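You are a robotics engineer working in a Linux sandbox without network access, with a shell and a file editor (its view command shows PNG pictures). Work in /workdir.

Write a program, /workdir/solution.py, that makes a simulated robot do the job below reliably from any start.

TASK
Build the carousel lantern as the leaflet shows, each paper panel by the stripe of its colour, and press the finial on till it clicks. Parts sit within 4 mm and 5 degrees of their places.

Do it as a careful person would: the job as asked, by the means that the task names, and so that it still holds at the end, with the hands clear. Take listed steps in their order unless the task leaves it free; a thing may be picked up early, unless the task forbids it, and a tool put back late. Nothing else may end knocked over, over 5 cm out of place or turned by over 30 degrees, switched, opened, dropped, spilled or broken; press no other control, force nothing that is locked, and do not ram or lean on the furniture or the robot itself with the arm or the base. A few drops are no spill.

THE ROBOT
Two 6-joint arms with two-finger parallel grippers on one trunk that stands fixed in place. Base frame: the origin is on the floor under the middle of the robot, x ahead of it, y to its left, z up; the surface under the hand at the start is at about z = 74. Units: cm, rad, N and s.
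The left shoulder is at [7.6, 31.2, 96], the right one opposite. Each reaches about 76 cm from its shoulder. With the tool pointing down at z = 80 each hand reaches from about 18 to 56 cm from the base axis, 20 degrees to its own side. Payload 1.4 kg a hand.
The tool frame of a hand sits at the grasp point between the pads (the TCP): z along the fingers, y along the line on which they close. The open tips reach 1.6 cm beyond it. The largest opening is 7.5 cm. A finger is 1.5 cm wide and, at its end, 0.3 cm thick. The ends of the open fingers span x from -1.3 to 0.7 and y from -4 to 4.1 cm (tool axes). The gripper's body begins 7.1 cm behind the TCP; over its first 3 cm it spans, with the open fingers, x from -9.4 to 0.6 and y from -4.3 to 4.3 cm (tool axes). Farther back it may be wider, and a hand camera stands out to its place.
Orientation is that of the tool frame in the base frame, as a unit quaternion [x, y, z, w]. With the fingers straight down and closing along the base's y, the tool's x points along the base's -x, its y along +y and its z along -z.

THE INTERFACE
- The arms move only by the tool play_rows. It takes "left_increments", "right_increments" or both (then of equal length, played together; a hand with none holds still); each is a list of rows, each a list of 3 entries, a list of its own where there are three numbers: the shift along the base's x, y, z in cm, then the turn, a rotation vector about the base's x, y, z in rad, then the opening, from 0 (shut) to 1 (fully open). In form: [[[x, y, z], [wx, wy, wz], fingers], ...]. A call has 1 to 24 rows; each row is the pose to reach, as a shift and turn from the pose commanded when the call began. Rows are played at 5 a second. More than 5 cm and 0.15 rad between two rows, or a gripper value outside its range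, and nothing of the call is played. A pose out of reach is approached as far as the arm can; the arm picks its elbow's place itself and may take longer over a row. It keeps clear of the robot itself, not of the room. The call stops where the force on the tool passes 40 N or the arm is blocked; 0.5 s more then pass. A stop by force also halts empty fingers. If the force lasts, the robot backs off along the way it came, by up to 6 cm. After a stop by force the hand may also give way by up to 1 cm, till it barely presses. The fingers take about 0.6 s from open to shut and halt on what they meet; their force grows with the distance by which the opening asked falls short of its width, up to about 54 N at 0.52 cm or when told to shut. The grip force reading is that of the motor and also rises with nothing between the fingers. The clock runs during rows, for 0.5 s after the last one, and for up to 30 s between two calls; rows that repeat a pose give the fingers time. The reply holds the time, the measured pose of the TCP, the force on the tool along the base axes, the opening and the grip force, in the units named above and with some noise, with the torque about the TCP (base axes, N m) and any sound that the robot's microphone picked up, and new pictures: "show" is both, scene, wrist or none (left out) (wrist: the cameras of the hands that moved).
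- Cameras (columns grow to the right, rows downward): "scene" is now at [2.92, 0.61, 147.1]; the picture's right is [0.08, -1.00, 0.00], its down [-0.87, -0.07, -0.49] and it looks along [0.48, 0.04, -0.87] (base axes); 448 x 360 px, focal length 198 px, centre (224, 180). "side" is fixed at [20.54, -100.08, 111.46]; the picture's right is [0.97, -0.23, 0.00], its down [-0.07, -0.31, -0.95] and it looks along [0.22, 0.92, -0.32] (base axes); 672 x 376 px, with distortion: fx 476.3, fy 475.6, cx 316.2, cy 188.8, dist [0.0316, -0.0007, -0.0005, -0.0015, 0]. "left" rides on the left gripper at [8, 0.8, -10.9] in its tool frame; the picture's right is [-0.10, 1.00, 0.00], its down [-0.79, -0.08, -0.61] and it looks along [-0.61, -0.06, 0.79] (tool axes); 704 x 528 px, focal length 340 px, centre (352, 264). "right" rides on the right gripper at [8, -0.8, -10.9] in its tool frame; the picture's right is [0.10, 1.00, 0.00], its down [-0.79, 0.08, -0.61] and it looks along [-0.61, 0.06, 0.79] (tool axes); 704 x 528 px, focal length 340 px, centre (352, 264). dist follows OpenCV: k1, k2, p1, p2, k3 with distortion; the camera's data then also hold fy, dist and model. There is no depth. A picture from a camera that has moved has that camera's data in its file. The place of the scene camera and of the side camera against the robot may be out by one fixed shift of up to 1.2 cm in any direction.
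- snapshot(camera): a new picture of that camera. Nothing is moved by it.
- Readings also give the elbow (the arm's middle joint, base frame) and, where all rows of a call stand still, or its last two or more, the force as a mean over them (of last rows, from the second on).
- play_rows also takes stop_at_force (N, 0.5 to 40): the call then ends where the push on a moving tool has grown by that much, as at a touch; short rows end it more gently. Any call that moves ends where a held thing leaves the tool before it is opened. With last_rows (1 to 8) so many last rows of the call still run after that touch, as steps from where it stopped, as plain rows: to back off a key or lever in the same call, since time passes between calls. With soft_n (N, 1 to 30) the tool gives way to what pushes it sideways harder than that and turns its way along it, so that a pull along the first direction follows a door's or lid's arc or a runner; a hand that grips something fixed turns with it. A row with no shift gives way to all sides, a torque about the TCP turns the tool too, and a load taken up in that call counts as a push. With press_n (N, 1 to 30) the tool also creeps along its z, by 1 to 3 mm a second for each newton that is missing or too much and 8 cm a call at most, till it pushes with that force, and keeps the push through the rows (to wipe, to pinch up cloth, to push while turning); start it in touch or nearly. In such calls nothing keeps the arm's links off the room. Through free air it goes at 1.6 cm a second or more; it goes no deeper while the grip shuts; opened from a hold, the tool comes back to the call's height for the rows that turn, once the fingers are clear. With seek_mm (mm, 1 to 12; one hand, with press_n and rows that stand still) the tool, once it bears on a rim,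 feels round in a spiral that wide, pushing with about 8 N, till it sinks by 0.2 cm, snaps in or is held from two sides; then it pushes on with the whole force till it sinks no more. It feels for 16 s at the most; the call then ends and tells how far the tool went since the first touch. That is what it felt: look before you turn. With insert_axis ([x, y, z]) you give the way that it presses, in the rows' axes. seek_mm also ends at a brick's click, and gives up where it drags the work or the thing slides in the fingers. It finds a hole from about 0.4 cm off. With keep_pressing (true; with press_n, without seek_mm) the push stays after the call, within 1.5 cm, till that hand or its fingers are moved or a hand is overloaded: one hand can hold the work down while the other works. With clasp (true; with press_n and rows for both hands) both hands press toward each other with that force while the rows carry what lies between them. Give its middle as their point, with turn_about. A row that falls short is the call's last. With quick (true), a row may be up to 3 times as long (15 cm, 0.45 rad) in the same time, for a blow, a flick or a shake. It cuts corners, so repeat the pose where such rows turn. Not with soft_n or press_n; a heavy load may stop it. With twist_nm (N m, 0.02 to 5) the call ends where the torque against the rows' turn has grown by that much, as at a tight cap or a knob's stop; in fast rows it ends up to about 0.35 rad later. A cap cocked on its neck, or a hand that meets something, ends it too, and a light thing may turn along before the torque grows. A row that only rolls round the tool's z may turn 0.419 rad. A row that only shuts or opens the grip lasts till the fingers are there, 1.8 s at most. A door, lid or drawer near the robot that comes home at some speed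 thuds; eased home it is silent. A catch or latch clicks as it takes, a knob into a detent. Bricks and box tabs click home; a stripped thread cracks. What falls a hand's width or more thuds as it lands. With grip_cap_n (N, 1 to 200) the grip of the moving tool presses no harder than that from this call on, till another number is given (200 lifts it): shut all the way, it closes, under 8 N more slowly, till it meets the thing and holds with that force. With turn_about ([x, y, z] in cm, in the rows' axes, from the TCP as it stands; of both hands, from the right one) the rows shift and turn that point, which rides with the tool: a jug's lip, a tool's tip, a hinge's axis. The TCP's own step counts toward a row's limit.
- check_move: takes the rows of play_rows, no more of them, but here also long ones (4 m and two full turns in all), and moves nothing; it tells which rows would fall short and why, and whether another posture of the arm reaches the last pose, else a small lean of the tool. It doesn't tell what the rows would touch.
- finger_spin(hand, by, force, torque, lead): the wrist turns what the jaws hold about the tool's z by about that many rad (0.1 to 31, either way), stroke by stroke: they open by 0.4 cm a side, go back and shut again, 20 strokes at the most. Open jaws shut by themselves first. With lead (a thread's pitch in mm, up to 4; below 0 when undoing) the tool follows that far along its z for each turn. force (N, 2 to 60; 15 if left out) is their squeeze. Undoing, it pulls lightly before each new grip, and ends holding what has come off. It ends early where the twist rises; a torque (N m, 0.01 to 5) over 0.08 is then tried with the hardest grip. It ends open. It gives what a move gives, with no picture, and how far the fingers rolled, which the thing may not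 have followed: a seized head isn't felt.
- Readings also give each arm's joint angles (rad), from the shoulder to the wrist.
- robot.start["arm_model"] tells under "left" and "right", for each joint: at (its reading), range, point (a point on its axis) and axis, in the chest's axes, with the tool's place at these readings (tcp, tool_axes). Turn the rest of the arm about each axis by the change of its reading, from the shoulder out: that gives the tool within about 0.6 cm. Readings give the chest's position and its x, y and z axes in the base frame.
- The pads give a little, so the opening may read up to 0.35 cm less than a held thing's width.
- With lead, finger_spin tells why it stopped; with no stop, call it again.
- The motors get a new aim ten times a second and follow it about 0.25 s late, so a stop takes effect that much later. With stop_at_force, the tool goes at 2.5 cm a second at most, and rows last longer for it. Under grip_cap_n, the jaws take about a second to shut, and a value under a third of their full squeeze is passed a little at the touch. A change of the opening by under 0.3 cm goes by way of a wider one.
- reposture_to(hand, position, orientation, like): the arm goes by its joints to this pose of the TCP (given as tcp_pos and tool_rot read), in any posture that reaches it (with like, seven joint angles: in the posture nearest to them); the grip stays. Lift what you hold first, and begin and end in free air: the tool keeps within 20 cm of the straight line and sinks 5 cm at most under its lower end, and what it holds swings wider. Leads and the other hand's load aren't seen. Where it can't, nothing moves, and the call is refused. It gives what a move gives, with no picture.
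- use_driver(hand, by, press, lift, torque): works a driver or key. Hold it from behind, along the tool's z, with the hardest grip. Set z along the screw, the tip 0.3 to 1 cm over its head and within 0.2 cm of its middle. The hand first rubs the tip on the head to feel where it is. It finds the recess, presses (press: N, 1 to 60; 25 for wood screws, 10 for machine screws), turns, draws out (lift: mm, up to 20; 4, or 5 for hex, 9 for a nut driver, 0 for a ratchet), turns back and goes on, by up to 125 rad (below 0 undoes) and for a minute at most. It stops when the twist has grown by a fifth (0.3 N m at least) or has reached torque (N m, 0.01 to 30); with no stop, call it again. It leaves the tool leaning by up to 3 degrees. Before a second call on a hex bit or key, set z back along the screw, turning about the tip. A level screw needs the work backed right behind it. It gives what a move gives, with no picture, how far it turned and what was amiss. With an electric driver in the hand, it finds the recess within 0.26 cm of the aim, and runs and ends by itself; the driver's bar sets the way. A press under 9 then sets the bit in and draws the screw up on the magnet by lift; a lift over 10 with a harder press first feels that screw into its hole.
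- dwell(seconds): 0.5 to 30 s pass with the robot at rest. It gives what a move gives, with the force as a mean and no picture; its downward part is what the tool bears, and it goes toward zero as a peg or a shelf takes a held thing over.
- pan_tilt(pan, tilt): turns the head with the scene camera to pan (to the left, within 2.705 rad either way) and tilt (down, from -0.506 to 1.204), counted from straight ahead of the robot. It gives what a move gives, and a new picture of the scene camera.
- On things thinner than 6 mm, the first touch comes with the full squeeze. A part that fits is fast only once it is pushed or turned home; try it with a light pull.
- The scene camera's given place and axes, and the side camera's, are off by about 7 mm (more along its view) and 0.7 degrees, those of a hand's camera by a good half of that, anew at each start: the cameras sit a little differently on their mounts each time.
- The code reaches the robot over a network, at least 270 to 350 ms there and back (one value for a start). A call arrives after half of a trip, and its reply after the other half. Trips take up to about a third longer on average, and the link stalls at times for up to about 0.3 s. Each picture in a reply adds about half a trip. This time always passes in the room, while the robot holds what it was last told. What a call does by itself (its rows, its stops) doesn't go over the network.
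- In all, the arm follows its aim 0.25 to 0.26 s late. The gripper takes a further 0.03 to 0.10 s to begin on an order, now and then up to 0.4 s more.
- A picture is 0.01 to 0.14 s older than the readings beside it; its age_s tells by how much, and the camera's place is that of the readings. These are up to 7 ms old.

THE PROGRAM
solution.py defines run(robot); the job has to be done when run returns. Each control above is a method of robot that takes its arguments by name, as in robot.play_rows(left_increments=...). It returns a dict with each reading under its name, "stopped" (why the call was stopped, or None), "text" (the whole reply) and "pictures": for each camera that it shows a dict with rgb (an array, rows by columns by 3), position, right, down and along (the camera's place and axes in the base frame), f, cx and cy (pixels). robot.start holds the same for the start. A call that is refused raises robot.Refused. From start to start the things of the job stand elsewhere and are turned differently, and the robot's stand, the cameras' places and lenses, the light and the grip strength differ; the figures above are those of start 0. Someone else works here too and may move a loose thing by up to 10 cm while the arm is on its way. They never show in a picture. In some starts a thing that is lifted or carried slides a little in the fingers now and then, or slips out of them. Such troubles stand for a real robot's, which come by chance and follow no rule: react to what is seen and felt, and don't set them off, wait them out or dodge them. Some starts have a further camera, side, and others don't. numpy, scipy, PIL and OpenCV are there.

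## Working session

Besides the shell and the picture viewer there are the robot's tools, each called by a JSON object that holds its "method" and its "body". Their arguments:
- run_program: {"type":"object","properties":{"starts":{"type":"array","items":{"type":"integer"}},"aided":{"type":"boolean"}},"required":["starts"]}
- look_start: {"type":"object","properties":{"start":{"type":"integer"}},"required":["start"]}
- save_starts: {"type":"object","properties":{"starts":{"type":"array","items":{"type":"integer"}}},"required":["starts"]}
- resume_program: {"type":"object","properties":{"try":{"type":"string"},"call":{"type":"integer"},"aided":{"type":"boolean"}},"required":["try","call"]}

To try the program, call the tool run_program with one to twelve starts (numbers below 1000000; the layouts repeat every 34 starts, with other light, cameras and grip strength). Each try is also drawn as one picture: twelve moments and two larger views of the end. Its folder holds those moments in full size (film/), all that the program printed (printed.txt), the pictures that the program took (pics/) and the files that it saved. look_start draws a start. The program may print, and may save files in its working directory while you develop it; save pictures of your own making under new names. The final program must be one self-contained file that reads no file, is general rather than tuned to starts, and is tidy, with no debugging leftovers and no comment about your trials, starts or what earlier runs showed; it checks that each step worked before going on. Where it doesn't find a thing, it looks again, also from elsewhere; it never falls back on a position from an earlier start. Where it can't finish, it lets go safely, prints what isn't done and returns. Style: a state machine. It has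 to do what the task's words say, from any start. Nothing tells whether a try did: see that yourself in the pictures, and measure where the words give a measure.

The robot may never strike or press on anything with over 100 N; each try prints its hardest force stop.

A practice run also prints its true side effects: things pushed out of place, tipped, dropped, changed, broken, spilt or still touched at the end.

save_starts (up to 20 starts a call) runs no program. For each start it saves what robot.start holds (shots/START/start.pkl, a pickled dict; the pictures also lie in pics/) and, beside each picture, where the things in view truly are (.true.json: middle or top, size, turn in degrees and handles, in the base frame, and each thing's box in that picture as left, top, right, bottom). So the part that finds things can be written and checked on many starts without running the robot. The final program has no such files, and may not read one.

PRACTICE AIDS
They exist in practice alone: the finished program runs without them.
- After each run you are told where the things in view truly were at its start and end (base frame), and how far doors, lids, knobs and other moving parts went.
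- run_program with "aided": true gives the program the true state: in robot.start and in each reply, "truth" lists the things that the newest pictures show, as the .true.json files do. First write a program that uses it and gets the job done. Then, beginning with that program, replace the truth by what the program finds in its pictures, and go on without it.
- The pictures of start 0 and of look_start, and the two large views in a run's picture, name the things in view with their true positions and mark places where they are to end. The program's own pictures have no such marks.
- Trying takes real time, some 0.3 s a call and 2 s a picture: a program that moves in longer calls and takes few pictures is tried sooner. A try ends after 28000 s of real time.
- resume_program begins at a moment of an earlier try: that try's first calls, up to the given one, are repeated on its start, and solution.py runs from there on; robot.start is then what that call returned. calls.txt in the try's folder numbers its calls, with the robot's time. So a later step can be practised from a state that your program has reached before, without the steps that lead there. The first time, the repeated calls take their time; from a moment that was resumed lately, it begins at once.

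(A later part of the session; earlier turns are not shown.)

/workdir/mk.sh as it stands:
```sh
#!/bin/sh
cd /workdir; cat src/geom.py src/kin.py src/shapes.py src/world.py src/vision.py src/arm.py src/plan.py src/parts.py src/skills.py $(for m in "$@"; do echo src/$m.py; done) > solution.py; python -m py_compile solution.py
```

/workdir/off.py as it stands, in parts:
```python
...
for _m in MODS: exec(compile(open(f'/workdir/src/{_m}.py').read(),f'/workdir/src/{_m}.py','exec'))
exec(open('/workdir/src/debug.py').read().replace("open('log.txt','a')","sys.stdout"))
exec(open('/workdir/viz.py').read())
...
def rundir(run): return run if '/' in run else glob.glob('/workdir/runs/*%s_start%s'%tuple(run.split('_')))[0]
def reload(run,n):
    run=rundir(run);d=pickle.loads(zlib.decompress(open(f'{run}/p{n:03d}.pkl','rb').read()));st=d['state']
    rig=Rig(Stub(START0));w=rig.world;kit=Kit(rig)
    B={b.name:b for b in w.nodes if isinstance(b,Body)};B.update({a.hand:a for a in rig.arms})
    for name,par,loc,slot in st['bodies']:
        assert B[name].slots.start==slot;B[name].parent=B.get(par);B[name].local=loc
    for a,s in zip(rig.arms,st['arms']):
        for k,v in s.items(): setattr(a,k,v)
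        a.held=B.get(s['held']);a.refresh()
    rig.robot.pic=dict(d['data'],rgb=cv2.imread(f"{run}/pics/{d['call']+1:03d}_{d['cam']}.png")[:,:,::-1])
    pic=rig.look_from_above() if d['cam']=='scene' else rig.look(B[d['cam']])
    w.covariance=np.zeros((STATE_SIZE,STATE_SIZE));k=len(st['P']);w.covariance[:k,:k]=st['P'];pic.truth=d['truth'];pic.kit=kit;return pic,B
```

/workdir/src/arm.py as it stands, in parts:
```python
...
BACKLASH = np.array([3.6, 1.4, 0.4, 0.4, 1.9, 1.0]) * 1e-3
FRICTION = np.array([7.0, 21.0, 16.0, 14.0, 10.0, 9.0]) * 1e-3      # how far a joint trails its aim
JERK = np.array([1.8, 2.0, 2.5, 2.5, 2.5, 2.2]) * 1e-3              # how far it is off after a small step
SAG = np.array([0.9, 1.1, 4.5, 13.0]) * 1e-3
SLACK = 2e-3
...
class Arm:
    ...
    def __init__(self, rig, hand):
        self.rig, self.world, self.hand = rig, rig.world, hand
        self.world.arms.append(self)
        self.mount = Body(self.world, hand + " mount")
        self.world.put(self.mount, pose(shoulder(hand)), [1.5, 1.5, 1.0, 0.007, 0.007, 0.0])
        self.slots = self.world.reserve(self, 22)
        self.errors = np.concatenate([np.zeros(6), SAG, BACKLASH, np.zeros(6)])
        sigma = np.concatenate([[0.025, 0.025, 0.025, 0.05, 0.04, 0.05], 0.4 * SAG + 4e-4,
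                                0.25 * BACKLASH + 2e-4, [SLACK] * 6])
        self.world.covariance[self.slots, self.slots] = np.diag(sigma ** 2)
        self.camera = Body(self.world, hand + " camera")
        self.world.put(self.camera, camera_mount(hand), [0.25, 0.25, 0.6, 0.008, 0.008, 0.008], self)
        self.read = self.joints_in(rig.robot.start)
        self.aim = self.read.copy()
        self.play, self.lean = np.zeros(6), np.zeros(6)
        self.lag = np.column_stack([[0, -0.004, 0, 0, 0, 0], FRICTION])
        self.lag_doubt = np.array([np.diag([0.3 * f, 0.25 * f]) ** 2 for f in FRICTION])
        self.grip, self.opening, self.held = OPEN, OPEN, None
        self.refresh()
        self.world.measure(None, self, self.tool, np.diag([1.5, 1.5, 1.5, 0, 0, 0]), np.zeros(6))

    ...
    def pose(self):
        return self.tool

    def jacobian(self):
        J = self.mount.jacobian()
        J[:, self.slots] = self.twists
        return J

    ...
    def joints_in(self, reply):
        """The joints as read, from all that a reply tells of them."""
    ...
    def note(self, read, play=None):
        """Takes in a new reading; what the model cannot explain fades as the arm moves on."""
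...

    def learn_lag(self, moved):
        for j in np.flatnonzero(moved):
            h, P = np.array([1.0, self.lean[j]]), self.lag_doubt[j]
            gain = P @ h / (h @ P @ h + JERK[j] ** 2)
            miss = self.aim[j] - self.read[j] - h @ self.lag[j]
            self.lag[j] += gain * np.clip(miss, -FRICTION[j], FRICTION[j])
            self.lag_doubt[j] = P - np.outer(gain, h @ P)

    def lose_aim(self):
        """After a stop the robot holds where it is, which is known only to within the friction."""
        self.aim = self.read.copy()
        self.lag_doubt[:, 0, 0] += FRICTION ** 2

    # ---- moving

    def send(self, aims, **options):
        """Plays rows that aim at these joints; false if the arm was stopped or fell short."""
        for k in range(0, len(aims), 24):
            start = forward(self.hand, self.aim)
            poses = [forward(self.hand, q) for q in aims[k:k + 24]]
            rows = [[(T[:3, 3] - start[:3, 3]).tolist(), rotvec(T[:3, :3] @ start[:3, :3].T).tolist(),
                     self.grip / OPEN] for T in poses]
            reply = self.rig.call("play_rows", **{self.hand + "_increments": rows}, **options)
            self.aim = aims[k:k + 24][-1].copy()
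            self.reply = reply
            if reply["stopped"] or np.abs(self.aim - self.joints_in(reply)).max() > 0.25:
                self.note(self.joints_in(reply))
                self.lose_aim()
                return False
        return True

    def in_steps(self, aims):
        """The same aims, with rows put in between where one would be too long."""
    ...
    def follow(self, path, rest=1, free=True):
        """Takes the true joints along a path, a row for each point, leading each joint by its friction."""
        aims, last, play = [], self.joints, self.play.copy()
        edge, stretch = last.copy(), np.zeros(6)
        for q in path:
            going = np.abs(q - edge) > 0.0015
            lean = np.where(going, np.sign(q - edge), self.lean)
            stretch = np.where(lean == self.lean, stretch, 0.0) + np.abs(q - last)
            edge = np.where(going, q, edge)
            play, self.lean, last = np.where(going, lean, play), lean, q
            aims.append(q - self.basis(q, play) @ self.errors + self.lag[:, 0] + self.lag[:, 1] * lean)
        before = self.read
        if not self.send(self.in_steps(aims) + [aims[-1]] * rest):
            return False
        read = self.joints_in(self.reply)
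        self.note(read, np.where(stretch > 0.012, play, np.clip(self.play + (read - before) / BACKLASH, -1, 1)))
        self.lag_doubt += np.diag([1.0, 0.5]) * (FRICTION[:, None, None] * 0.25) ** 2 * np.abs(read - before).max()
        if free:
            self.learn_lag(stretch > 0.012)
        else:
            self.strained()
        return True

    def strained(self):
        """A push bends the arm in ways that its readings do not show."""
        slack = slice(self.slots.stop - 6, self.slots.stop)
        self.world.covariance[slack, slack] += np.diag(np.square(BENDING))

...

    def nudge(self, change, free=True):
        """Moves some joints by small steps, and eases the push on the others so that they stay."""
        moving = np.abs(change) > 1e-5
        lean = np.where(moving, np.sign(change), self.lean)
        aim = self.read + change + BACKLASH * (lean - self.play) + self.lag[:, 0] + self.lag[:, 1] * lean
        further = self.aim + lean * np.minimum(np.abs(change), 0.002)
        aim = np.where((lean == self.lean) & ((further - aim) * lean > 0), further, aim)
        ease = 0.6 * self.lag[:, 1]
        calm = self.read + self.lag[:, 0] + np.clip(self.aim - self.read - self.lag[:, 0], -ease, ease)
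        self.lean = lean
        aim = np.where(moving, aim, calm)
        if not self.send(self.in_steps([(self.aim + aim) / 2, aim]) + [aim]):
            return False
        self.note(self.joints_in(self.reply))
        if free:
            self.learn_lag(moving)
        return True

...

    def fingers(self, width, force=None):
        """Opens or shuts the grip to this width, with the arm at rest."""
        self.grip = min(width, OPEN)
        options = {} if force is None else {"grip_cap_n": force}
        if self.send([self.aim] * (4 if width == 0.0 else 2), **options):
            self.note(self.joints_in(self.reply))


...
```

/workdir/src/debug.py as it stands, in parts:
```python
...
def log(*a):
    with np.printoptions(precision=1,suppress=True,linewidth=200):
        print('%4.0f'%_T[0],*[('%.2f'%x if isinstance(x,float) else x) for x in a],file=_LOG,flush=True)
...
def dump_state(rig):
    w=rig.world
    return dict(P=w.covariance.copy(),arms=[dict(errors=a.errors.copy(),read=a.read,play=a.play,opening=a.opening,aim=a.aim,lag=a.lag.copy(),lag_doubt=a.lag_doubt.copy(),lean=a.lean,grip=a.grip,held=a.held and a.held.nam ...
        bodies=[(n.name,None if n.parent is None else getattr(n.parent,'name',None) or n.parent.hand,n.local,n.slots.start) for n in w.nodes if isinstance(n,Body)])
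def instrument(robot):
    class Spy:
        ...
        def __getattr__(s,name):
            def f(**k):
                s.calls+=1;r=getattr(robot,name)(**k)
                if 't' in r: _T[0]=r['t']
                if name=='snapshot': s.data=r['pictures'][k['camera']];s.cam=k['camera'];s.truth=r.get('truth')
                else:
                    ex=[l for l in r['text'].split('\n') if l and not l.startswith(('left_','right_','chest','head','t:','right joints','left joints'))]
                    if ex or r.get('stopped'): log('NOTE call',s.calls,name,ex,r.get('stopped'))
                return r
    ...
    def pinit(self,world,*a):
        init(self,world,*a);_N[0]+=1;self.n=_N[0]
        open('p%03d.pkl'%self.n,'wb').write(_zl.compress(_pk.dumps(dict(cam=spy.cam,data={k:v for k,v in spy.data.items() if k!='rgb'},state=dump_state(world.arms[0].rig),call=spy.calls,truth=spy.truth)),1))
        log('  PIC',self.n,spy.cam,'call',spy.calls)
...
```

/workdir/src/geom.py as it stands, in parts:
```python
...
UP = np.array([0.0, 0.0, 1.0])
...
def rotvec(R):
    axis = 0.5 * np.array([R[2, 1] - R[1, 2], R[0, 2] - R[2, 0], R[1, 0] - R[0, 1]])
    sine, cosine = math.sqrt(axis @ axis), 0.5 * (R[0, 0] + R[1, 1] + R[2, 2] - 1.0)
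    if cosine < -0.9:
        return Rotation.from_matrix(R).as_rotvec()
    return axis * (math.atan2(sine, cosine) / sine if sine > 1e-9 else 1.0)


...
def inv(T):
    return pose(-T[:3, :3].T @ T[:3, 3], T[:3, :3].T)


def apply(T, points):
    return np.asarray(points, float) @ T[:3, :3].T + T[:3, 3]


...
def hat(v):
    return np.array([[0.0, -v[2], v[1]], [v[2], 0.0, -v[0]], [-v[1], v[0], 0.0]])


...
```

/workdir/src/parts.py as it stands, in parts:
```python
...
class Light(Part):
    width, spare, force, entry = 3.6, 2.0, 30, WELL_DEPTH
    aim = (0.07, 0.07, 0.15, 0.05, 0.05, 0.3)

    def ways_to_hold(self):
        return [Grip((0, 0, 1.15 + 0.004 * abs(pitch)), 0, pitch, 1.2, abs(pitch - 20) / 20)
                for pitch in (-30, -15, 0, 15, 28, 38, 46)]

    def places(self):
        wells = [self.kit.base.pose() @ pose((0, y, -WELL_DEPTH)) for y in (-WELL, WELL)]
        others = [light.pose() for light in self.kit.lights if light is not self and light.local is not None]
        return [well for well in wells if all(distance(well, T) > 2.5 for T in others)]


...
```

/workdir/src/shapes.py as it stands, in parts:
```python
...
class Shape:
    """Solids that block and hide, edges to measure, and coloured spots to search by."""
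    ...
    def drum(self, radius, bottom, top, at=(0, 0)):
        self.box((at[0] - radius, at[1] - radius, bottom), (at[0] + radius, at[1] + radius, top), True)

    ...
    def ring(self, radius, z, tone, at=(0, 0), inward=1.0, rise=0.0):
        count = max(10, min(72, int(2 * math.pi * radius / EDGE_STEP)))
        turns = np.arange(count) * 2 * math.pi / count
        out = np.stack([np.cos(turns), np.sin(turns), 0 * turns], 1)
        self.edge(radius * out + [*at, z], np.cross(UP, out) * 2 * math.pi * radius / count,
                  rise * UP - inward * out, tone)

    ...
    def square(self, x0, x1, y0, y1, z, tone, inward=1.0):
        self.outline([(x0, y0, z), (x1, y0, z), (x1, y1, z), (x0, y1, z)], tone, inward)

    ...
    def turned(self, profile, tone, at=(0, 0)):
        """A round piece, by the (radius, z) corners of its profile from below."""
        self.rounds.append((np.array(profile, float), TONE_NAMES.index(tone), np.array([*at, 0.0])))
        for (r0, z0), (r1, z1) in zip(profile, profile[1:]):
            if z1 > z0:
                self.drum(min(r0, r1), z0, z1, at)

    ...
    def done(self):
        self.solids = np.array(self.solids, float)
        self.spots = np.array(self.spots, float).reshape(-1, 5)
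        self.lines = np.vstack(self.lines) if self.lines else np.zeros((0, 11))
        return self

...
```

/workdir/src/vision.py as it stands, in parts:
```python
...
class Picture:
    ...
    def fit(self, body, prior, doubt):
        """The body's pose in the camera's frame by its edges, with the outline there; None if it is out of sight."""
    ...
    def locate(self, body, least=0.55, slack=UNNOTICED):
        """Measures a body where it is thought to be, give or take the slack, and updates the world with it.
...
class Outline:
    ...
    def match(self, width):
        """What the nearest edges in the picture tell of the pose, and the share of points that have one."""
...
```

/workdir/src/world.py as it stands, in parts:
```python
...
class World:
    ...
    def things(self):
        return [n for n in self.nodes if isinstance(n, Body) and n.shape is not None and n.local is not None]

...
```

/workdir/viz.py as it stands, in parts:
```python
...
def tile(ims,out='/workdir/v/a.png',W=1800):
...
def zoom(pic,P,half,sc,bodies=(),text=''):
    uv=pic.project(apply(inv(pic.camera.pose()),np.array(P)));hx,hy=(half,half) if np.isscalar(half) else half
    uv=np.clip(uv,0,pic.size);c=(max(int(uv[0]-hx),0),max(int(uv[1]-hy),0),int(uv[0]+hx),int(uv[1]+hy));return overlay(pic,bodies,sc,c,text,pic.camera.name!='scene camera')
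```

```bash
cd /workdir; python - <<'EOF'
import re
s=open('src/arm.py').read()
s=s.replace('''JERK = np.array([1.8, 2.0, 2.5, 2.5, 2.5, 2.2]) * 1e-3              # how far it is off after a small step
''','''DROOP = np.array([0.0, -6.0, -2.5, 0.0, 0.0, 0.0]) * 1e-3            # the aim at which a joint is unstrained
PULSE = np.array([15.0, 31.0, 22.0, 21.0, 16.0, 12.0]) * 1e-3       # the least pulse of the aim that moves a joint
PULSE_GAIN = np.array([0.35, 0.58, 0.5, 0.47, 0.36, 0.25])          # the share of the rest that the joint follows
SCATTER = np.array([1.8, 2.5, 2.7, 1.5, 1.1, 0.8]) * 1e-3           # how far it is off after a pulse
STIFFNESS = np.array([80.0, 80.0, 80.0, 10.0, 10.0, 10.0]) * 100    # N cm / rad
FEELERS = [1, 3, 4]
''')
s=s.replace('''        self.lag = np.column_stack([[0, -0.004, 0, 0, 0, 0], FRICTION])
        self.lag_doubt = np.array([np.diag([0.3 * f, 0.25 * f]) ** 2 for f in FRICTION])
''','''        self.friction, self.pulse = FRICTION.copy(), np.array([PULSE, PULSE])
''')
a=s.index('    def learn_lag');b=s.index('    # ---- moving')
s=s[:a]+'''    def calm(self):
        """The aim that leaves all joints at rest where they are."""
        return self.read + DROOP

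'''+s[b:]
s=s.replace('''                self.note(self.joints_in(reply))
                self.lose_aim()
                return False''','''                self.note(self.joints_in(reply))
                self.aim, self.lean = self.read.copy(), np.zeros(6)
                return False''')
s=s.replace('''self.lag[:, 0] + self.lag[:, 1] * lean)
        before''','''DROOP + self.friction * lean)
        before''')
a=s.index('        self.lag_doubt += np.diag');b=s.index('    def strained')
s=s[:a]+'''        if free:
            trail = np.clip((self.aim - self.calm()) * self.lean, 0.5 * FRICTION, 1.5 * FRICTION)
            self.friction += 0.2 * (stretch > 0.03) * (trail - self.friction)
        else:
            self.strained()
        return True

'''+s[b:]
a=s.index('    def nudge');b=s.index('    def fingers')
s=s[:a]+'''    def nudge(self, change):
        """Knocks some joints on by small steps, with one short pulse of their aims, and leaves all calm."""
        way = np.sign(change) * (np.abs(change) > 3e-4)
        wanted = np.abs(way) * (change + BACKLASH * (way - self.play))
        which = (way < 0).astype(int), np.arange(6)
        calm, before = self.calm(), self.read
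        self.lean = np.zeros(6)
        if not self.send(self.in_steps([calm, calm + way * self.pulse[which] + wanted / PULSE_GAIN, calm + wanted])):
            return False
        self.note(self.joints_in(self.reply))
        log('    nudge', wanted * 1e3, (self.read - before) * 1e3, self.pulse[which] * 1e3)  #D
        short = way * (wanted - self.read + before) / PULSE_GAIN
        self.pulse[which] = np.clip(self.pulse[which] + 0.3 * short, 0.6 * PULSE, 1.6 * PULSE)
        return True

    def levers(self, point):
        """How a frame that rides on the tool shifts and turns with each joint."""
        J = jacobian(self.hand, self.joints)
        J[:3] -= hat(self.tool[:3, :3] @ point[:3, 3]) @ J[3:]
        return J

    def fall(self, point):
        """The shift of such a frame when the shoulder alone lowers it by 1 cm."""
        J = self.levers(point)
        return -J[:3, 1] / J[2, 1]

    def miss(self, point, goal, tolerance, height=0.0):
        """How far such a frame is from its goal, and what each joint does about it, in tolerances.

        With a height, it is to be so far up the arc on which the shoulder would lower it to the goal.
        """
        here, skew = self.tool @ point, np.eye(6)
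        error = np.concatenate([goal[:3, 3] - here[:3, 3], rotvec(goal[:3, :3] @ here[:3, :3].T)])
        if height:
            error[:3] -= height * self.fall(point)
            skew[:2, 2] = self.fall(point)[:2]
        weigh = np.kron(np.eye(2), goal[:3, :3].T) @ skew / np.asarray(tolerance, float)[:, None]
        return weigh @ error, weigh @ self.levers(point)

    def is_at(self, *target):
        return np.abs(self.miss(*target)[0]).max() <= 1.0

    def settle(self, *target, tries=5):
        """Nudges the joints that help most until the frame is within the tolerance (in the goal's axes)."""
        for _ in range(tries):
            if self.is_at(*target):
                break
            error, J = self.miss(*target)
            options = []
            for used in list(itertools.product((0.0, 1.0), repeat=6))[1:]:
                A = J * used
                change = np.linalg.solve(A.T @ A + np.eye(6) / 0.03 ** 2, A.T @ error)
                change *= min(1.0, 0.02 / max(np.abs(change).max(), 1e-9))
                risk = np.square(A).sum(0) @ (SCATTER ** 2 + np.square(0.25 * change))
                options.append((np.square(error - A @ change).sum() + risk, change))
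            if not self.nudge(min(options, key=lambda option: option[0])[1]):
                break
        return self.is_at(*target)

    def feel(self, point, shifts, step=0.2):
        """Takes such a frame through small shifts with only the shoulder and the soft wrist, ready for a touch."""
        J, path, last = self.levers(point)[:3, FEELERS], [], np.zeros(3)
        for shift in shifts:
            for s in np.linspace(last, shift, int(np.linalg.norm(shift - last) / step) + 2)[1:]:
                path.append(self.joints + np.eye(6)[:, FEELERS] @ np.linalg.solve(J, s))
            last = shift
        self.lean = np.zeros(6)
        return self.follow(path, free=False)

'''+s[b:]
open('src/arm.py','w').write(s)
s=open('src/debug.py').read()
s=s.replace("lag=a.lag.copy(),lag_doubt=a.lag_doubt.copy(),","friction=a.friction.copy(),")
s=s.replace("'right joints','left joints'","'right joints','left joints','right joints allow','left joints allow'")
open('src/debug.py','w').write(s)
s=open('src/parts.py').read()
s=s.replace("WELL_DEPTH\n    aim","WELL_DEPTH\n    aim")
open('src/parts.py','w').write(s)
EOF
grep -n "lag\|lose_aim\|JERK" src/{arm,skills,plan,parts}.py; grep -o "out of reach.\{0,300\}" runs/010_start25/log.txt | head -3; grep -B1 -A1 "out of reach" runs/010_start25/log.txt | head -8 | cut -c1-600; cat runs/010_start12/printed.txt | head; python - <<'EOF'
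import sys;sys.path.insert(0,'.');import tt
for t in tt.things(12): print({k:v for k,v in t.items() if k!='box'})
EOF
```

```text
out of reach, approached as far as the arm can: row 10 (row 10: the arm would meet the robot's body; short by 0.9 cm and 0.0 rad)"] None
  76     see tea light 1 0.87 chi 1 len 216 mm[-1.6 -0.3 2.0] deg[-0.3 -0.0 0.0]
  80 NOTE call 27 play_rows ["left hand out of reach, approached as far as the arm can: row 10 (row 10: the arm would meet the robot's body; short by 0.9 cm and 0.0 rad)"] None
  80   PIC 10 left call 28
{'name': 'lantern base', 'centre': [39.7, -2.3, 75.4], 'size': [20.0, 20.0, 2.8], 'yaw': 93.0, 'tilt': 0, 'foot_top_z': [74.0, 76.8]}
{'name': 'grooved post', 'centre': [37.8, 25.5, 83.0], 'size': [1.8, 1.8, 16.3], 'yaw': -90.0, 'tilt': 0, 'foot_top_z': [74.9, 91.2]}
{'name': 'grooved post', 'centre': [43.6, 25.5, 83.0], 'size': [1.8, 1.8, 16.3], 'yaw': -90.0, 'tilt': 0, 'foot_top_z': [74.9, 91.2]}
{'name': 'grooved post', 'centre': [49.4, 25.5, 83.0], 'size': [1.8, 1.8, 16.3], 'yaw': -90.0, 'tilt': 0, 'foot_top_z': [74.9, 91.2]}
{'name': 'grooved post', 'centre': [55.2, 25.5, 83.0], 'size': [1.8, 1.8, 16.3], 'yaw': -90.0, 'tilt': 0, 'foot_top_z': [74.9, 91.2]}
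{'name': 'green paper panel', 'centre': [38.0, 38.0, 81.2], 'size': [13.1, 0.4, 12.8], 'yaw': -90.0, 'tilt': 1, 'foot_top_z': [74.8, 87.6]}
{'name': 'red paper panel', 'centre': [43.8, 38.0, 81.2], 'size': [13.1, 0.4, 12.8], 'yaw': -90.0, 'tilt': 1, 'foot_top_z': [74.8, 87.6]}
{'name': 'blue paper panel', 'centre': [49.6, 38.0, 81.2], 'size': [13.1, 0.4, 12.8], 'yaw': -90.0, 'tilt': 1, 'foot_top_z': [74.8, 87.6]}
{'name': 'yellow paper panel', 'centre': [55.4, 38.0, 81.2], 'size': [13.1, 0.4, 12.8], 'yaw': -90.0, 'tilt': 1, 'foot_top_z': [74.8, 87.6]}
{'name': 'tea light', 'centre': [30.1, 20.3, 74.9], 'size': [3.6, 3.6, 1.8], 'yaw': 89.0, 'tilt': 0, 'foot_top_z': [74.0, 75.8]}
{'name': 'tea light', 'centre': [30.8, 31.4, 74.9], 'size': [3.6, 3.6, 1.8], 'yaw': -29.0, 'tilt': 0, 'foot_top_z': [74.0, 75.8]}
{'name': 'bamboo spindle', 'centre': [55.2, 18.0, 80.4], 'size': [1.6, 1.6, 11.1], 'yaw': -90.0, 'tilt': 0, 'foot_top_z': [74.9, 86.0]}
{'name': 'carp carousel', 'centre': [51.7, -22.8, 79.9], 'size': [9.4, 9.4, 5.7], 'yaw': -86.0, 'tilt': 0, 'foot_top_z': [77.1, 82.8]}
{'name': 'top frame', 'centre': [51.9, -42.3, 76.6], 'size': [16.8, 16.8, 1.8], 'yaw': 42.0, 'tilt': 0, 'foot_top_z': [75.7, 77.5]}
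{'name': 'lotus finial', 'centre': [37.1, -27.4, 76.8], 'size': [2.8, 2.8, 4.0], 'yaw': -175.0, 'tilt': 0, 'foot_top_z': [74.8, 78.8]}
{'name': 'bamboo board', 'centre': [46.5, 29.5, 75.6], 'size': [33.0, 25.0, 3.3], 'yaw': -90.0, 'tilt': 0, 'foot_top_z': [74.0, 77.3]}
```

```bash
cd /workdir; sed -n 1,75p runs/010_start16/log.txt | grep -E "PIC|light" | cut -c1-120 | sed -n 8,50p
```

```text
  51   PIC 8 left call 20
  51 ==== FETCH tea light 1 1.34 right
  64   PIC 9 right call 25
  64     see tea light 1 0.98 chi 2 len 187 mm[-0.5 -1.7 -0.7] deg[-0.0 0.3 0.0]
  67   PIC 10 right call 27
  67     see tea light 1 0.88 chi 1 len 226 mm[0.0 -0.1 -0.7] deg[0.1 0.2 -0.0]
  76 grip tea light 1 3.47 27.40
  76   PIC 11 right call 33
  76     see tea light 1 0.73 chi 3 len 272 mm[-2.4 1.1 2.6] deg[-0.4 1.2 0.0]
  79   PIC 12 right call 35
  79     see tea light 1 0.73 chi 0 len 281 mm[0.7 -0.3 0.6] deg[-0.2 -0.3 -0.0]
  87   PIC 13 right call 38
  87     see tea light 1 0.78 chi 3 len 277 mm[0.3 0.3 0.1] deg[0.9 0.3 -0.0]
  94   PIC 14 right call 40
  94     see tea light 1 0.80 chi 1 len 280 mm[0.1 -0.0 0.1] deg[0.1 -0.0 -0.0]
  94   PIC 15 left call 41
  94     see tea light 1 0.80 chi 2 len 118 mm[0.0 -0.1 0.1] deg[0.1 0.1 -0.0]
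  97   PIC 16 right call 43
  97     see tea light 1 0.66 chi 1 len 177 mm[-0.0 0.0 0.0] deg[0.0 0.0 0.0]
  97   PIC 17 left call 44
  97     see tea light 1 0.79 chi 1 len 77 mm[-0.0 -0.0 0.0] deg[-0.0 -0.0 -0.0]
 104   PIC 18 right call 49
 104     see tea light 1 0.81 chi 1 len 280 mm[-0.0 0.0 0.0] deg[0.0 0.1 0.0]
 104   PIC 19 left call 50
 104     see tea light 1 0.75 chi 1 len 130 mm[-0.0 -0.0 -0.0] deg[0.0 0.0 0.0]
 107   PIC 20 right call 52
 107     see tea light 1 0.79 chi 1 len 283 mm[0.0 -0.0 0.0] deg[-0.0 0.0 0.0]
 107   PIC 21 left call 53
 107     see tea light 1 0.81 chi 1 len 122 mm[-0.0 -0.0 -0.0] deg[0.0 0.0 0.0]
```

```bash
cd /workdir; cat > t17.py <<'EOF'
exec(open('off.py').read())
ims=[]
for n in (9,10,11,15,25,26,27):
    try: pic,B=reload('010_16',n)
    except Exception as e: print(n,e);continue
    b=B['tea light 1'];pic.locate(b);P=apply(b.pose(),UP);print(n,b.pose()[:3,3],pic.camera.name)
    ims.append(zoom(pic,P,55,4,[b],str(n)));
tile(ims)
EOF
python t17.py
```

```text
9 'NoneType' object is not subscriptable
10 'NoneType' object is not subscriptable
11 'NoneType' object is not subscriptable
15 'NoneType' object is not subscriptable
25 'NoneType' object is not subscriptable
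26 'NoneType' object is not subscriptable
27 'NoneType' object is not subscriptable[ WARN:0@0.650] global loadsave.cpp:275 findDecoder imread_('/workdir/runs/010_start16/pics/026_right.png'): can't open/read file: check file path/integrity
[ WARN:0@0.844] global loadsave.cpp:275 findDecoder imread_('/workdir/runs/010_start16/pics/028_right.png'): can't open/read file: check file path/integrity
[ WARN:0@1.038] global loadsave.cpp:275 findDecoder imread_('/workdir/runs/010_start16/pics/034_right.png'): can't open/read file: check file path/integrity
[ WARN:0@1.225] global loadsave.cpp:275 findDecoder imread_('/workdir/runs/010_start16/pics/042_left.png'): can't open/read file: check file path/integrity
[ WARN:0@1.414] global loadsave.cpp:275 findDecoder imread_('/workdir/runs/010_start16/pics/060_left.png'): can't open/read file: check file path/integrity
[ WARN:0@1.607] global loadsave.cpp:275 findDecoder imread_('/workdir/runs/010_start16/pics/063_right.png'): can't open/read file: check file path/integrity
[ WARN:0@1.806] global loadsave.cpp:275 findDecoder imread_('/workdir/runs/010_start16/pics/064_left.png'): can't open/read file: check file path/integrity
Traceback (most recent call last):
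  File "/workdir/t17.py", line 8, in <module>
    tile(ims)
    ~~~~^^^^^
  File "<string>", line 26, in tile
ValueError: max() iterable argument is empty
```

View /workdir/v/a.png

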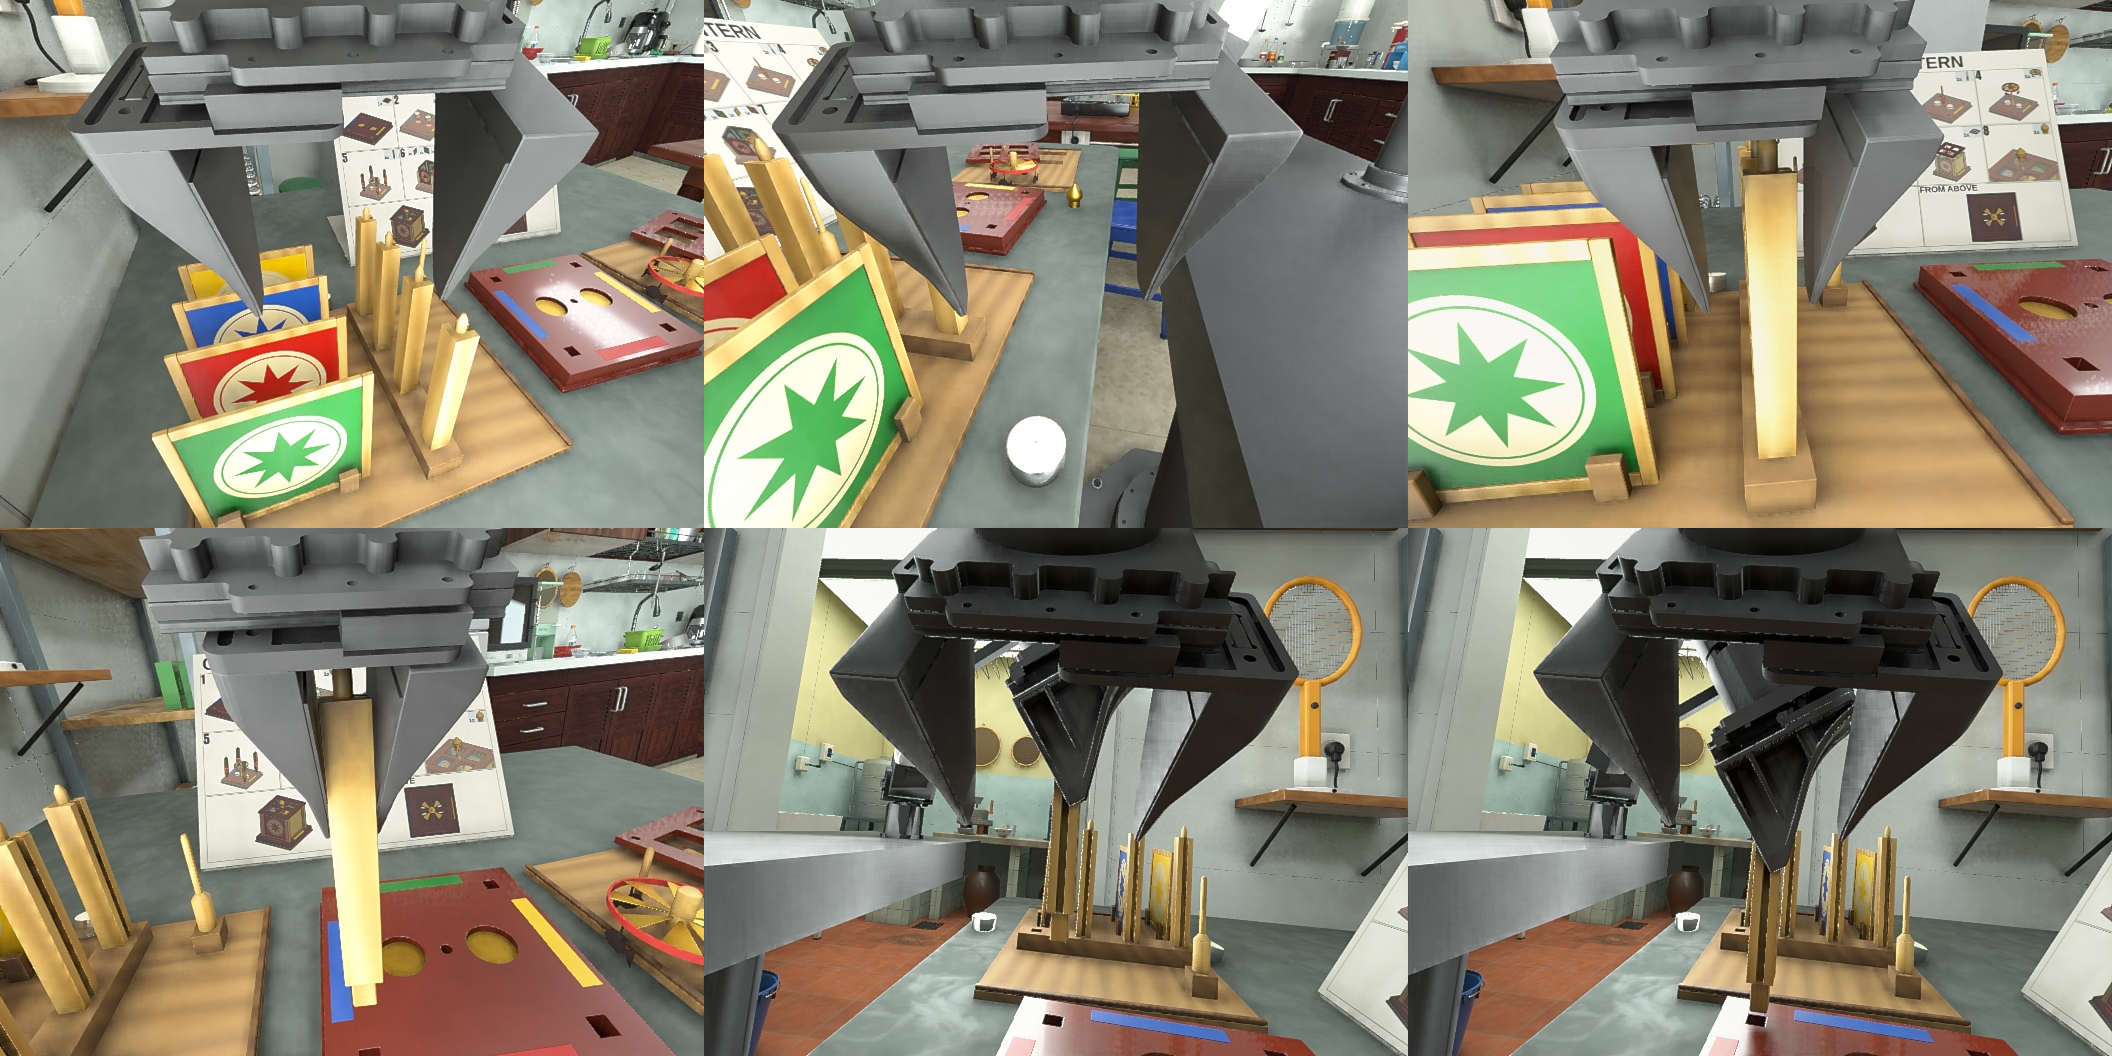

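```bash
cd /workdir; ls runs/010_start16/pics | grep png | head -30 | tr '\n' ' '; ls runs/010_start16/pics | wc -l; ls runs/010_start16/*.pkl | wc -l; grep PIC runs/010_start16/log.txt | head -14
```

```text
000_left.png 000_right.png 000_scene.png 000_side.png 004_scene.png 005_scene.png 008_left.png 010_left.png 013_left.png 017_right.png 019_right.png 022_right.png 026_left.png 033_right.png 035_right.png 043_right.png 045_right.png 049_right.png 052_right.png 053_left.png 055_right.png 056_left.png 062_right.png 063_left.png 066_right.png 067_left.png 069_right.png 071_left.png 073_right.png 074_left.png 380
185
  10   PIC 1 scene call 4
  16   PIC 2 left call 6
  20   PIC 3 left call 8
  24   PIC 4 left call 10
  34   PIC 5 right call 13
  38   PIC 6 right call 15
  43   PIC 7 right call 17
  51   PIC 8 left call 20
  64   PIC 9 right call 25
  67   PIC 10 right call 27
  76   PIC 11 right call 33
  79   PIC 12 right call 35
  87   PIC 13 right call 38
  94   PIC 14 right call 40
```

```bash
cd /workdir; python - <<'EOF'
s=open('off.py').read()
s=s.replace('''    rig.robot.pic=dict(d['data'],rgb=cv2.imread(f"{run}/pics/{d['call']+1:03d}_{d['cam']}.png")[:,:,::-1])
''','''    rig.robot.pic=dict(d['data'],rgb=d['rgb'] if d.get('rgb') is not None else cv2.imread(picfile(run,n,d['cam']))[:,:,::-1])
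''')
s=s.replace("def reload(","""def picfile(run,n,cam):
    ns=[int(l.split()[2]) for l in open(run+'/log.txt') if ' PIC ' in l and l.split()[3]==cam]
    fs=sorted(glob.glob(f'{run}/pics/*_{cam}.png'),key=lambda f:int(f.split('/')[-1].split('_')[0]))[1+(cam=='scene'):]
    return fs[ns.index(n)]
def reload(""")
open('off.py','w').write(s)
s=open('src/debug.py').read()
s=s.replace("call=spy.calls,truth","rgb=spy.data['rgb'] if spy.cam=='scene' else None,call=spy.calls,truth")
open('src/debug.py','w').write(s)
EOF
python t17.py
```

```text
9 [25.975 17.57  73.981] right camera
10 [25.991 17.55  73.972] right camera
11 [25.951 17.64  74.017] right camera
15 [34.728  6.003 77.866] left camera
25 [34.478  6.464 76.45 ] left camera
26 [34.444  6.518 76.501] right camera
27 [34.436  6.452 76.464] left camera
```

View /workdir/v/a.png

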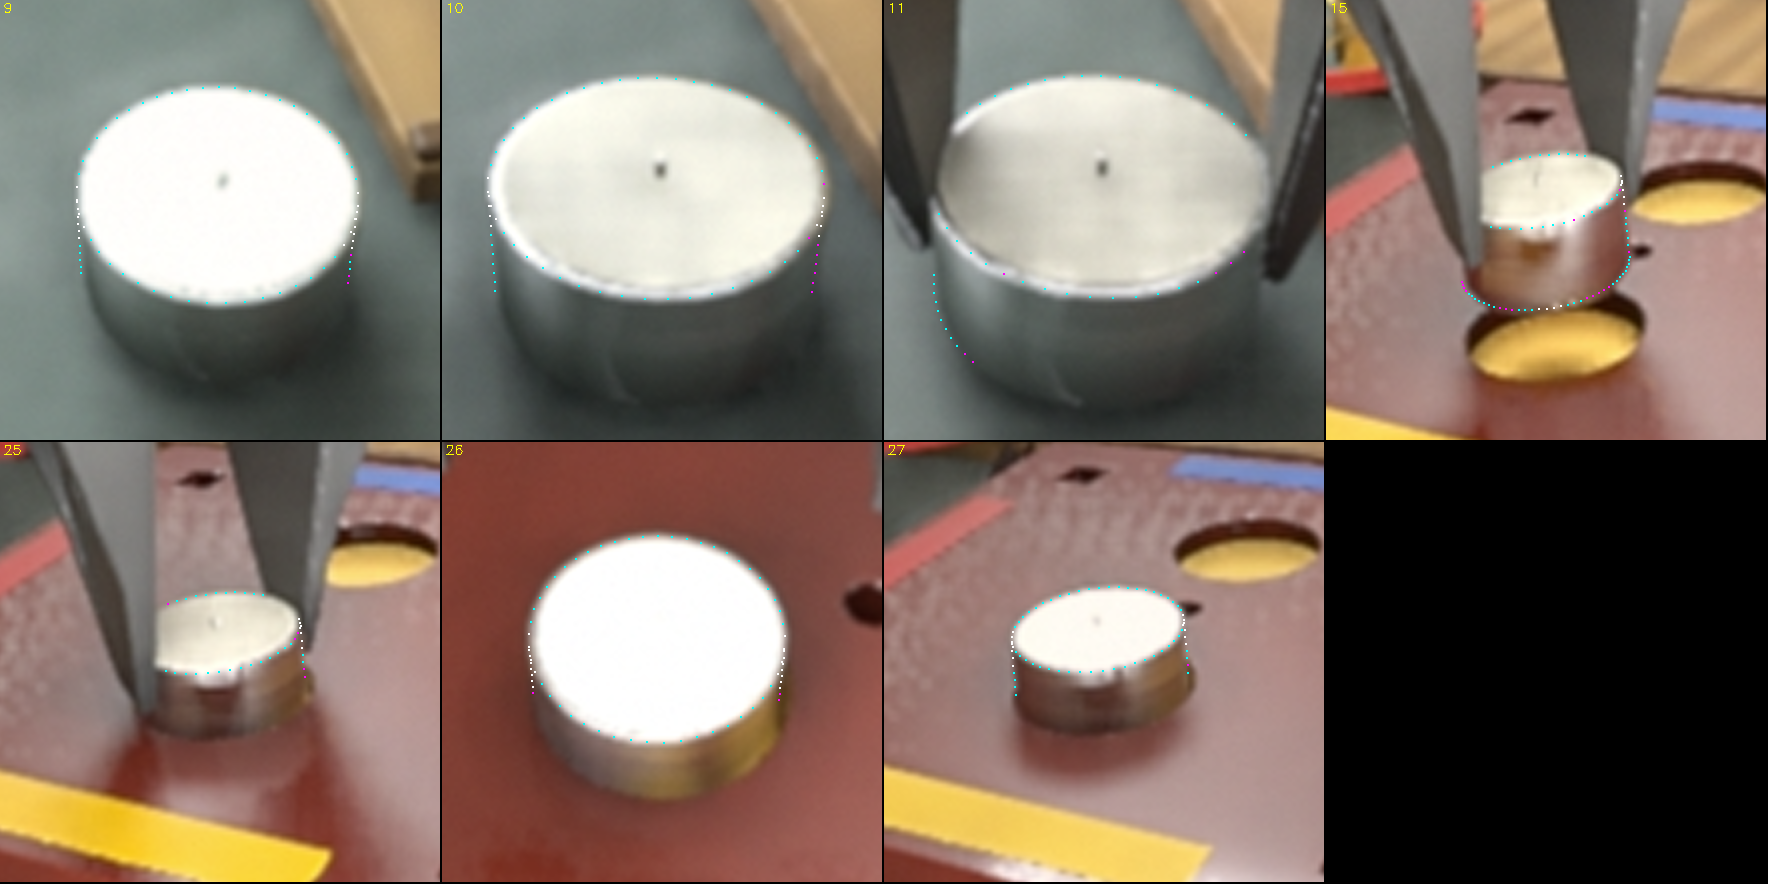

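```bash
cd /workdir; python - <<'EOF'
exec(open('off.py').read())
for run,ns in (('010_16',(9,15,23,25,27,60,70)),('010_2',(27,35,60,70,80)),('010_12',(25,30,40))):
  for n in ns:
    pic,B=reload(run,n);T=pic.truth;T=T['things'] if isinstance(T,dict) else T
    print(run,n,[(t['name'][:4],t['centre'],t['foot_top_z']) for t in T if t['name'] in('tea light','bamboo spindle')],B['tea light 1'].pose()[:3,3],B['tea light 2'].pose()[2,3],B['spindle'].pose()[2,3])
EOF
```

```text
010_16 9 [('tea ', [26.0, 17.6, 74.9], [74.0, 75.8]), ('tea ', [24.6, 30.5, 74.9], [74.0, 75.8]), ('bamb', [50.2, 23.0, 80.4], [74.9, 86.0])] [26.  17.6 74. ] 74.0 76.89923710443811
010_16 15 [('tea ', [34.7, 6.0, 78.6], [77.6, 79.5]), ('tea ', [24.6, 30.5, 74.9], [74.0, 75.8]), ('bamb', [50.2, 23.0, 80.4], [74.9, 86.0])] [34.729  6.002 77.863] 74.0 76.89922735429036
010_16 23 [('tea ', [34.5, 6.5, 77.1], [76.2, 78.1]), ('tea ', [24.6, 30.5, 74.9], [74.0, 75.8]), ('bamb', [50.2, 23.0, 80.4], [74.9, 86.0])] [34.533  6.456 76.439] 74.0 76.89858835832891
010_16 25 [('tea ', [34.4, 6.5, 77.1], [76.2, 78.1]), ('tea ', [24.6, 30.5, 74.9], [74.0, 75.8]), ('bamb', [50.2, 23.0, 80.4], [74.9, 86.0])] [34.478  6.464 76.45 ] 74.0 76.89858657882692
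010_16 27 [('tea ', [34.4, 6.5, 77.1], [76.2, 78.0]), ('tea ', [24.6, 30.5, 74.9], [74.0, 75.8]), ('bamb', [50.2, 23.0, 80.4], [74.9, 86.0])] [34.422  6.457 76.475] 74.0 76.89858055313232
010_16 60 [('tea ', [34.4, 6.5, 77.1], [76.2, 78.0]), ('tea ', [34.1, -0.9, 77.1], [76.2, 78.0]), ('bamb', [50.2, 23.0, 80.4], [74.9, 86.0])] [34.456  6.46  76.438] 76.43462018483413 76.92576043450462
010_16 70 [('tea ', [34.4, 6.5, 77.1], [76.2, 78.0]), ('tea ', [34.1, -0.9, 77.1], [76.2, 78.0]), ('bamb', [34.3, 2.9, 82.8], [77.2, 88.3])] [34.459  6.46  76.439] 76.4347600217446 79.14230590509648
010_2 27 [('tea ', [42.3, -6.2, 77.1], [76.2, 78.1]), ('tea ', [25.4, 42.4, 74.9], [74.0, 75.8]), ('bamb', [51.0, 18.9, 80.4], [74.9, 86.0])] [42.254 -6.117 76.46 ] 74.0 76.9043136524397
010_2 35 [('tea ', [42.3, -6.2, 77.1], [76.2, 78.0]), ('tea ', [42.4, 0.7, 79.4], [78.5, 80.4]), ('bamb', [51.0, 18.9, 80.4], [74.9, 86.0])] [42.248 -6.128 76.454] 78.77569477177151 76.90345480243798
010_2 60 [('tea ', [42.3, -6.2, 77.1], [76.2, 78.0]), ('tea ', [42.6, 1.0, 77.1], [76.2, 78.0]), ('bamb', [42.6, -2.6, 82.7], [77.1, 88.2])] [42.246 -6.125 76.455] 76.4559429750159 79.00109454469182
010_2 70 [('tea ', [42.3, -6.2, 77.1], [76.2, 78.0]), ('tea ', [42.6, 1.0, 77.1], [76.2, 78.0]), ('bamb', [42.6, -2.5, 82.8], [77.3, 88.4])] [42.246 -6.125 76.455] 76.45580794778033 79.25116601895364
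010_2 80 [('tea ', [42.3, -6.2, 77.1], [76.2, 78.0]), ('tea ', [42.6, 1.0, 77.1], [76.2, 78.0]), ('bamb', [42.5, -2.5, 82.7], [77.1, 88.3])] [42.246 -6.126 76.455] 76.45568730606225 79.06787774504696
010_12 25 [('tea ', [39.5, 1.5, 77.5], [76.5, 78.5]), ('tea ', [30.8, 31.4, 74.9], [74.0, 75.8]), ('bamb', [55.2, 18.0, 80.4], [74.9, 86.0])] [39.44   1.37  76.919] 74.0 76.88699090855516
010_12 30 [('tea ', [39.6, 1.3, 77.2], [76.2, 78.2]), ('tea ', [30.8, 31.4, 74.9], [74.0, 75.8]), ('bamb', [55.2, 18.0, 80.4], [74.9, 86.0])] [39.483  1.186 76.589] 74.0 76.8870430394596
010_12 40 [('tea ', [39.7, 1.6, 77.7], [76.7, 78.7]), ('tea ', [30.8, 31.4, 74.9], [74.0, 75.8]), ('bamb', [55.2, 18.0, 80.4], [74.9, 86.0])] [39.611  1.448 77.181] 74.0 76.88710082322048
```

```bash
cd /workdir; cat > t17.py <<'EOF'
exec(open('off.py').read())
ims=[]
def shp(prof,h):
    s=Shape();s.turned(prof,'any');s.ring(1.8,h,'white');return s.done()
for run,n in (('010_16',13),('010_16',15),('010_16',17),('010_2',35),('010_12',15),('010_3',12)):
    pic,B=reload(run,n);b=[a.held for a in pic.world.arms if a.held][0];pic.locate(b)
    P=apply(b.pose(),.7*UP);ims.append(zoom(pic,P,45,6,[],str(n)))
tile(ims)
EOF
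python t17.py
```

```text
(no output)
```

View /workdir/v/a.png

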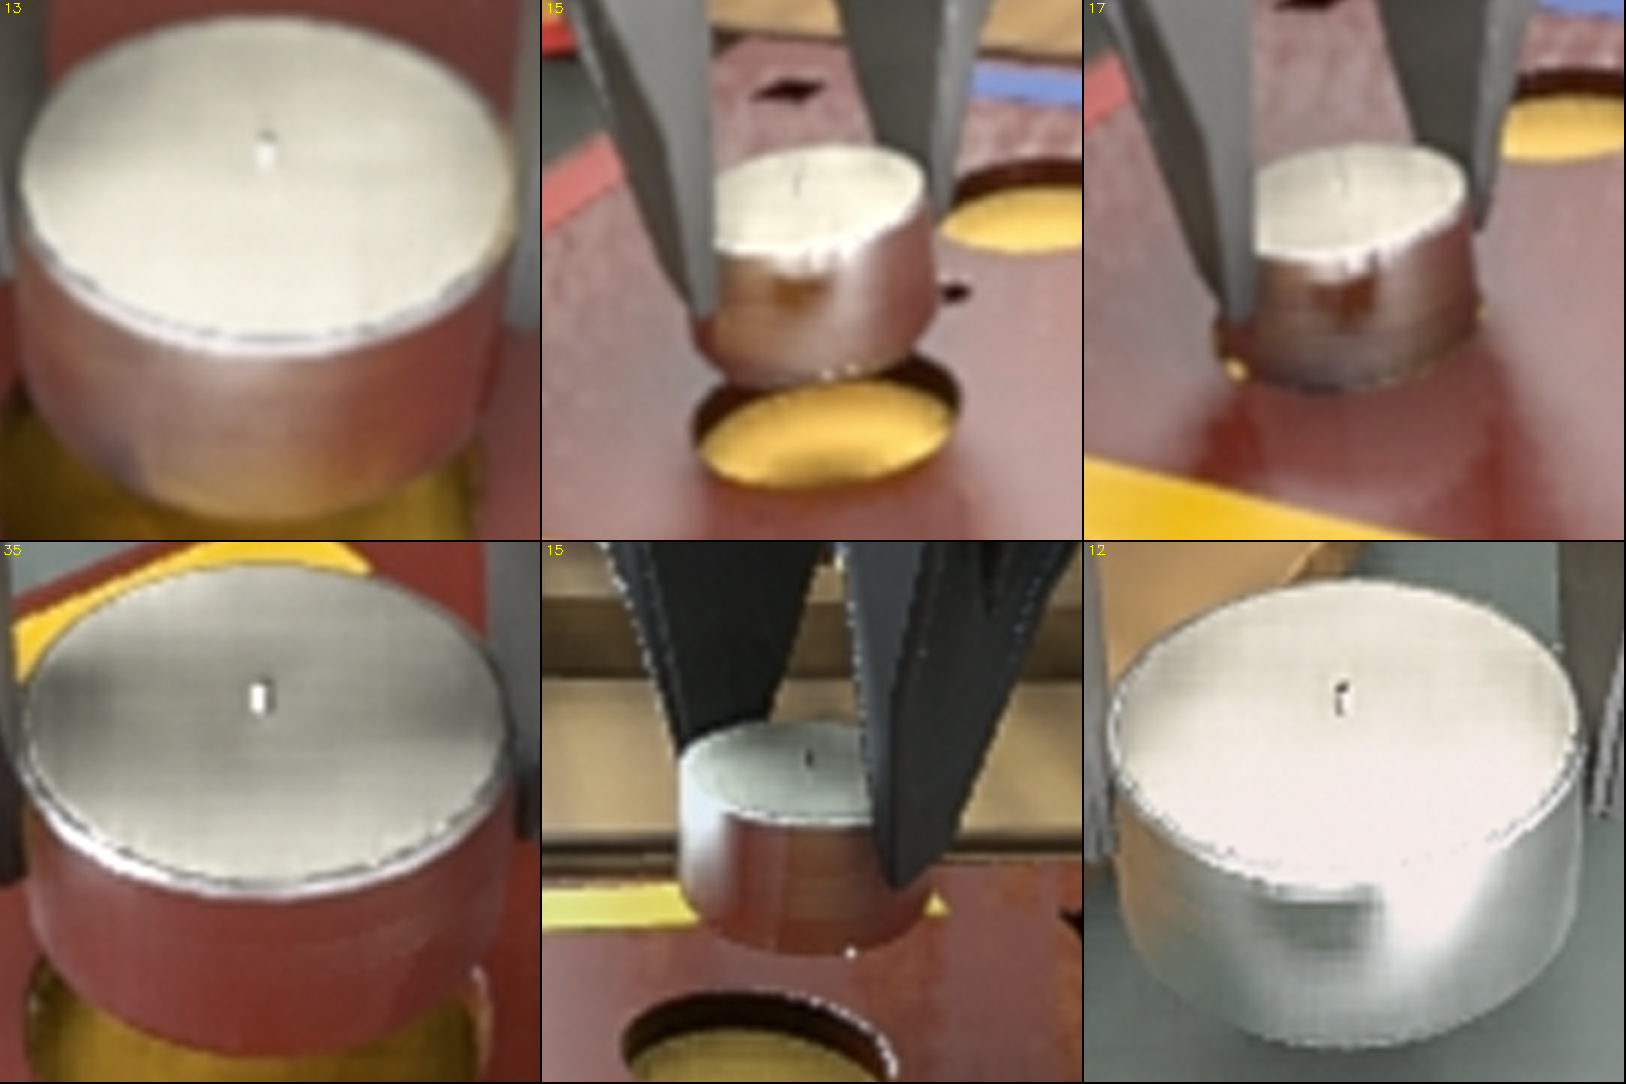

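```bash
cd /workdir; cat > t17.py <<'EOF'
exec(open('off.py').read())
def shp(r,h,c):
    s=Shape();s.turned([(0,1.8-h),(r-c,1.8-h),(r,1.8-h+c+1e-3),(r,1.6)],'any');s.ring(1.8,1.77,'white');s.drum(1.75,1.6,1.76);return s.done()
L=[]
for run,n in (('010_16',13),('010_16',15),('010_2',35),('010_12',15),('010_3',12),('010_2',14),('010_2',15),('010_12',13),('010_25',12)):
    try: pic,B=reload(run,n);b=[a.held for a in pic.world.arms if a.held][0]
    except Exception: continue
    pic.locate(b);L.append((pic,b,inv(pic.camera.pose())@b.pose()@pose([0,0,-.2])))
for r in (1.7,1.75,1.8):
  for h in (1.6,1.7,1.8):
    o=[]
    for pic,b,T in L:
        b.shape=shp(r,h,0.05);f=pic.fit(b,T,np.diag([.05]*3+[.02]*3)**2);o.append(f[1].match(.7)[2])
    print(r,h,np.array(o),np.mean(o))
EOF
python t17.py
```

```text
1.7 1.6 [0.351 0.593 0.376 0.376 0.646 0.45  0.668 0.497] 0.4946323391686078
1.7 1.7 [0.519 0.778 0.601 0.536 0.687 0.68  0.742 0.62 ] 0.645340330123188
1.7 1.8 [0.662 0.882 0.661 0.479 0.831 0.746 0.654 0.659] 0.6968118133321688
1.75 1.6 [0.499 0.735 0.522 0.352 0.683 0.463 0.657 0.711] 0.5776207325710341
1.75 1.7 [0.747 0.854 0.709 0.554 0.837 0.721 0.733 0.693] 0.7310727103863341
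1.75 1.8 [0.638 0.815 0.646 0.522 0.738 0.701 0.528 0.714] 0.6627175220624557
1.8 1.6 [0.738 0.789 0.764 0.521 0.751 0.75  0.679 0.725] 0.714507308960033
1.8 1.7 [0.756 0.862 0.771 0.548 0.851 0.781 0.702 0.739] 0.7513130654511362
1.8 1.8 [0.818 0.782 0.77  0.391 0.88  0.805 0.577 0.674] 0.7122108197560575
```

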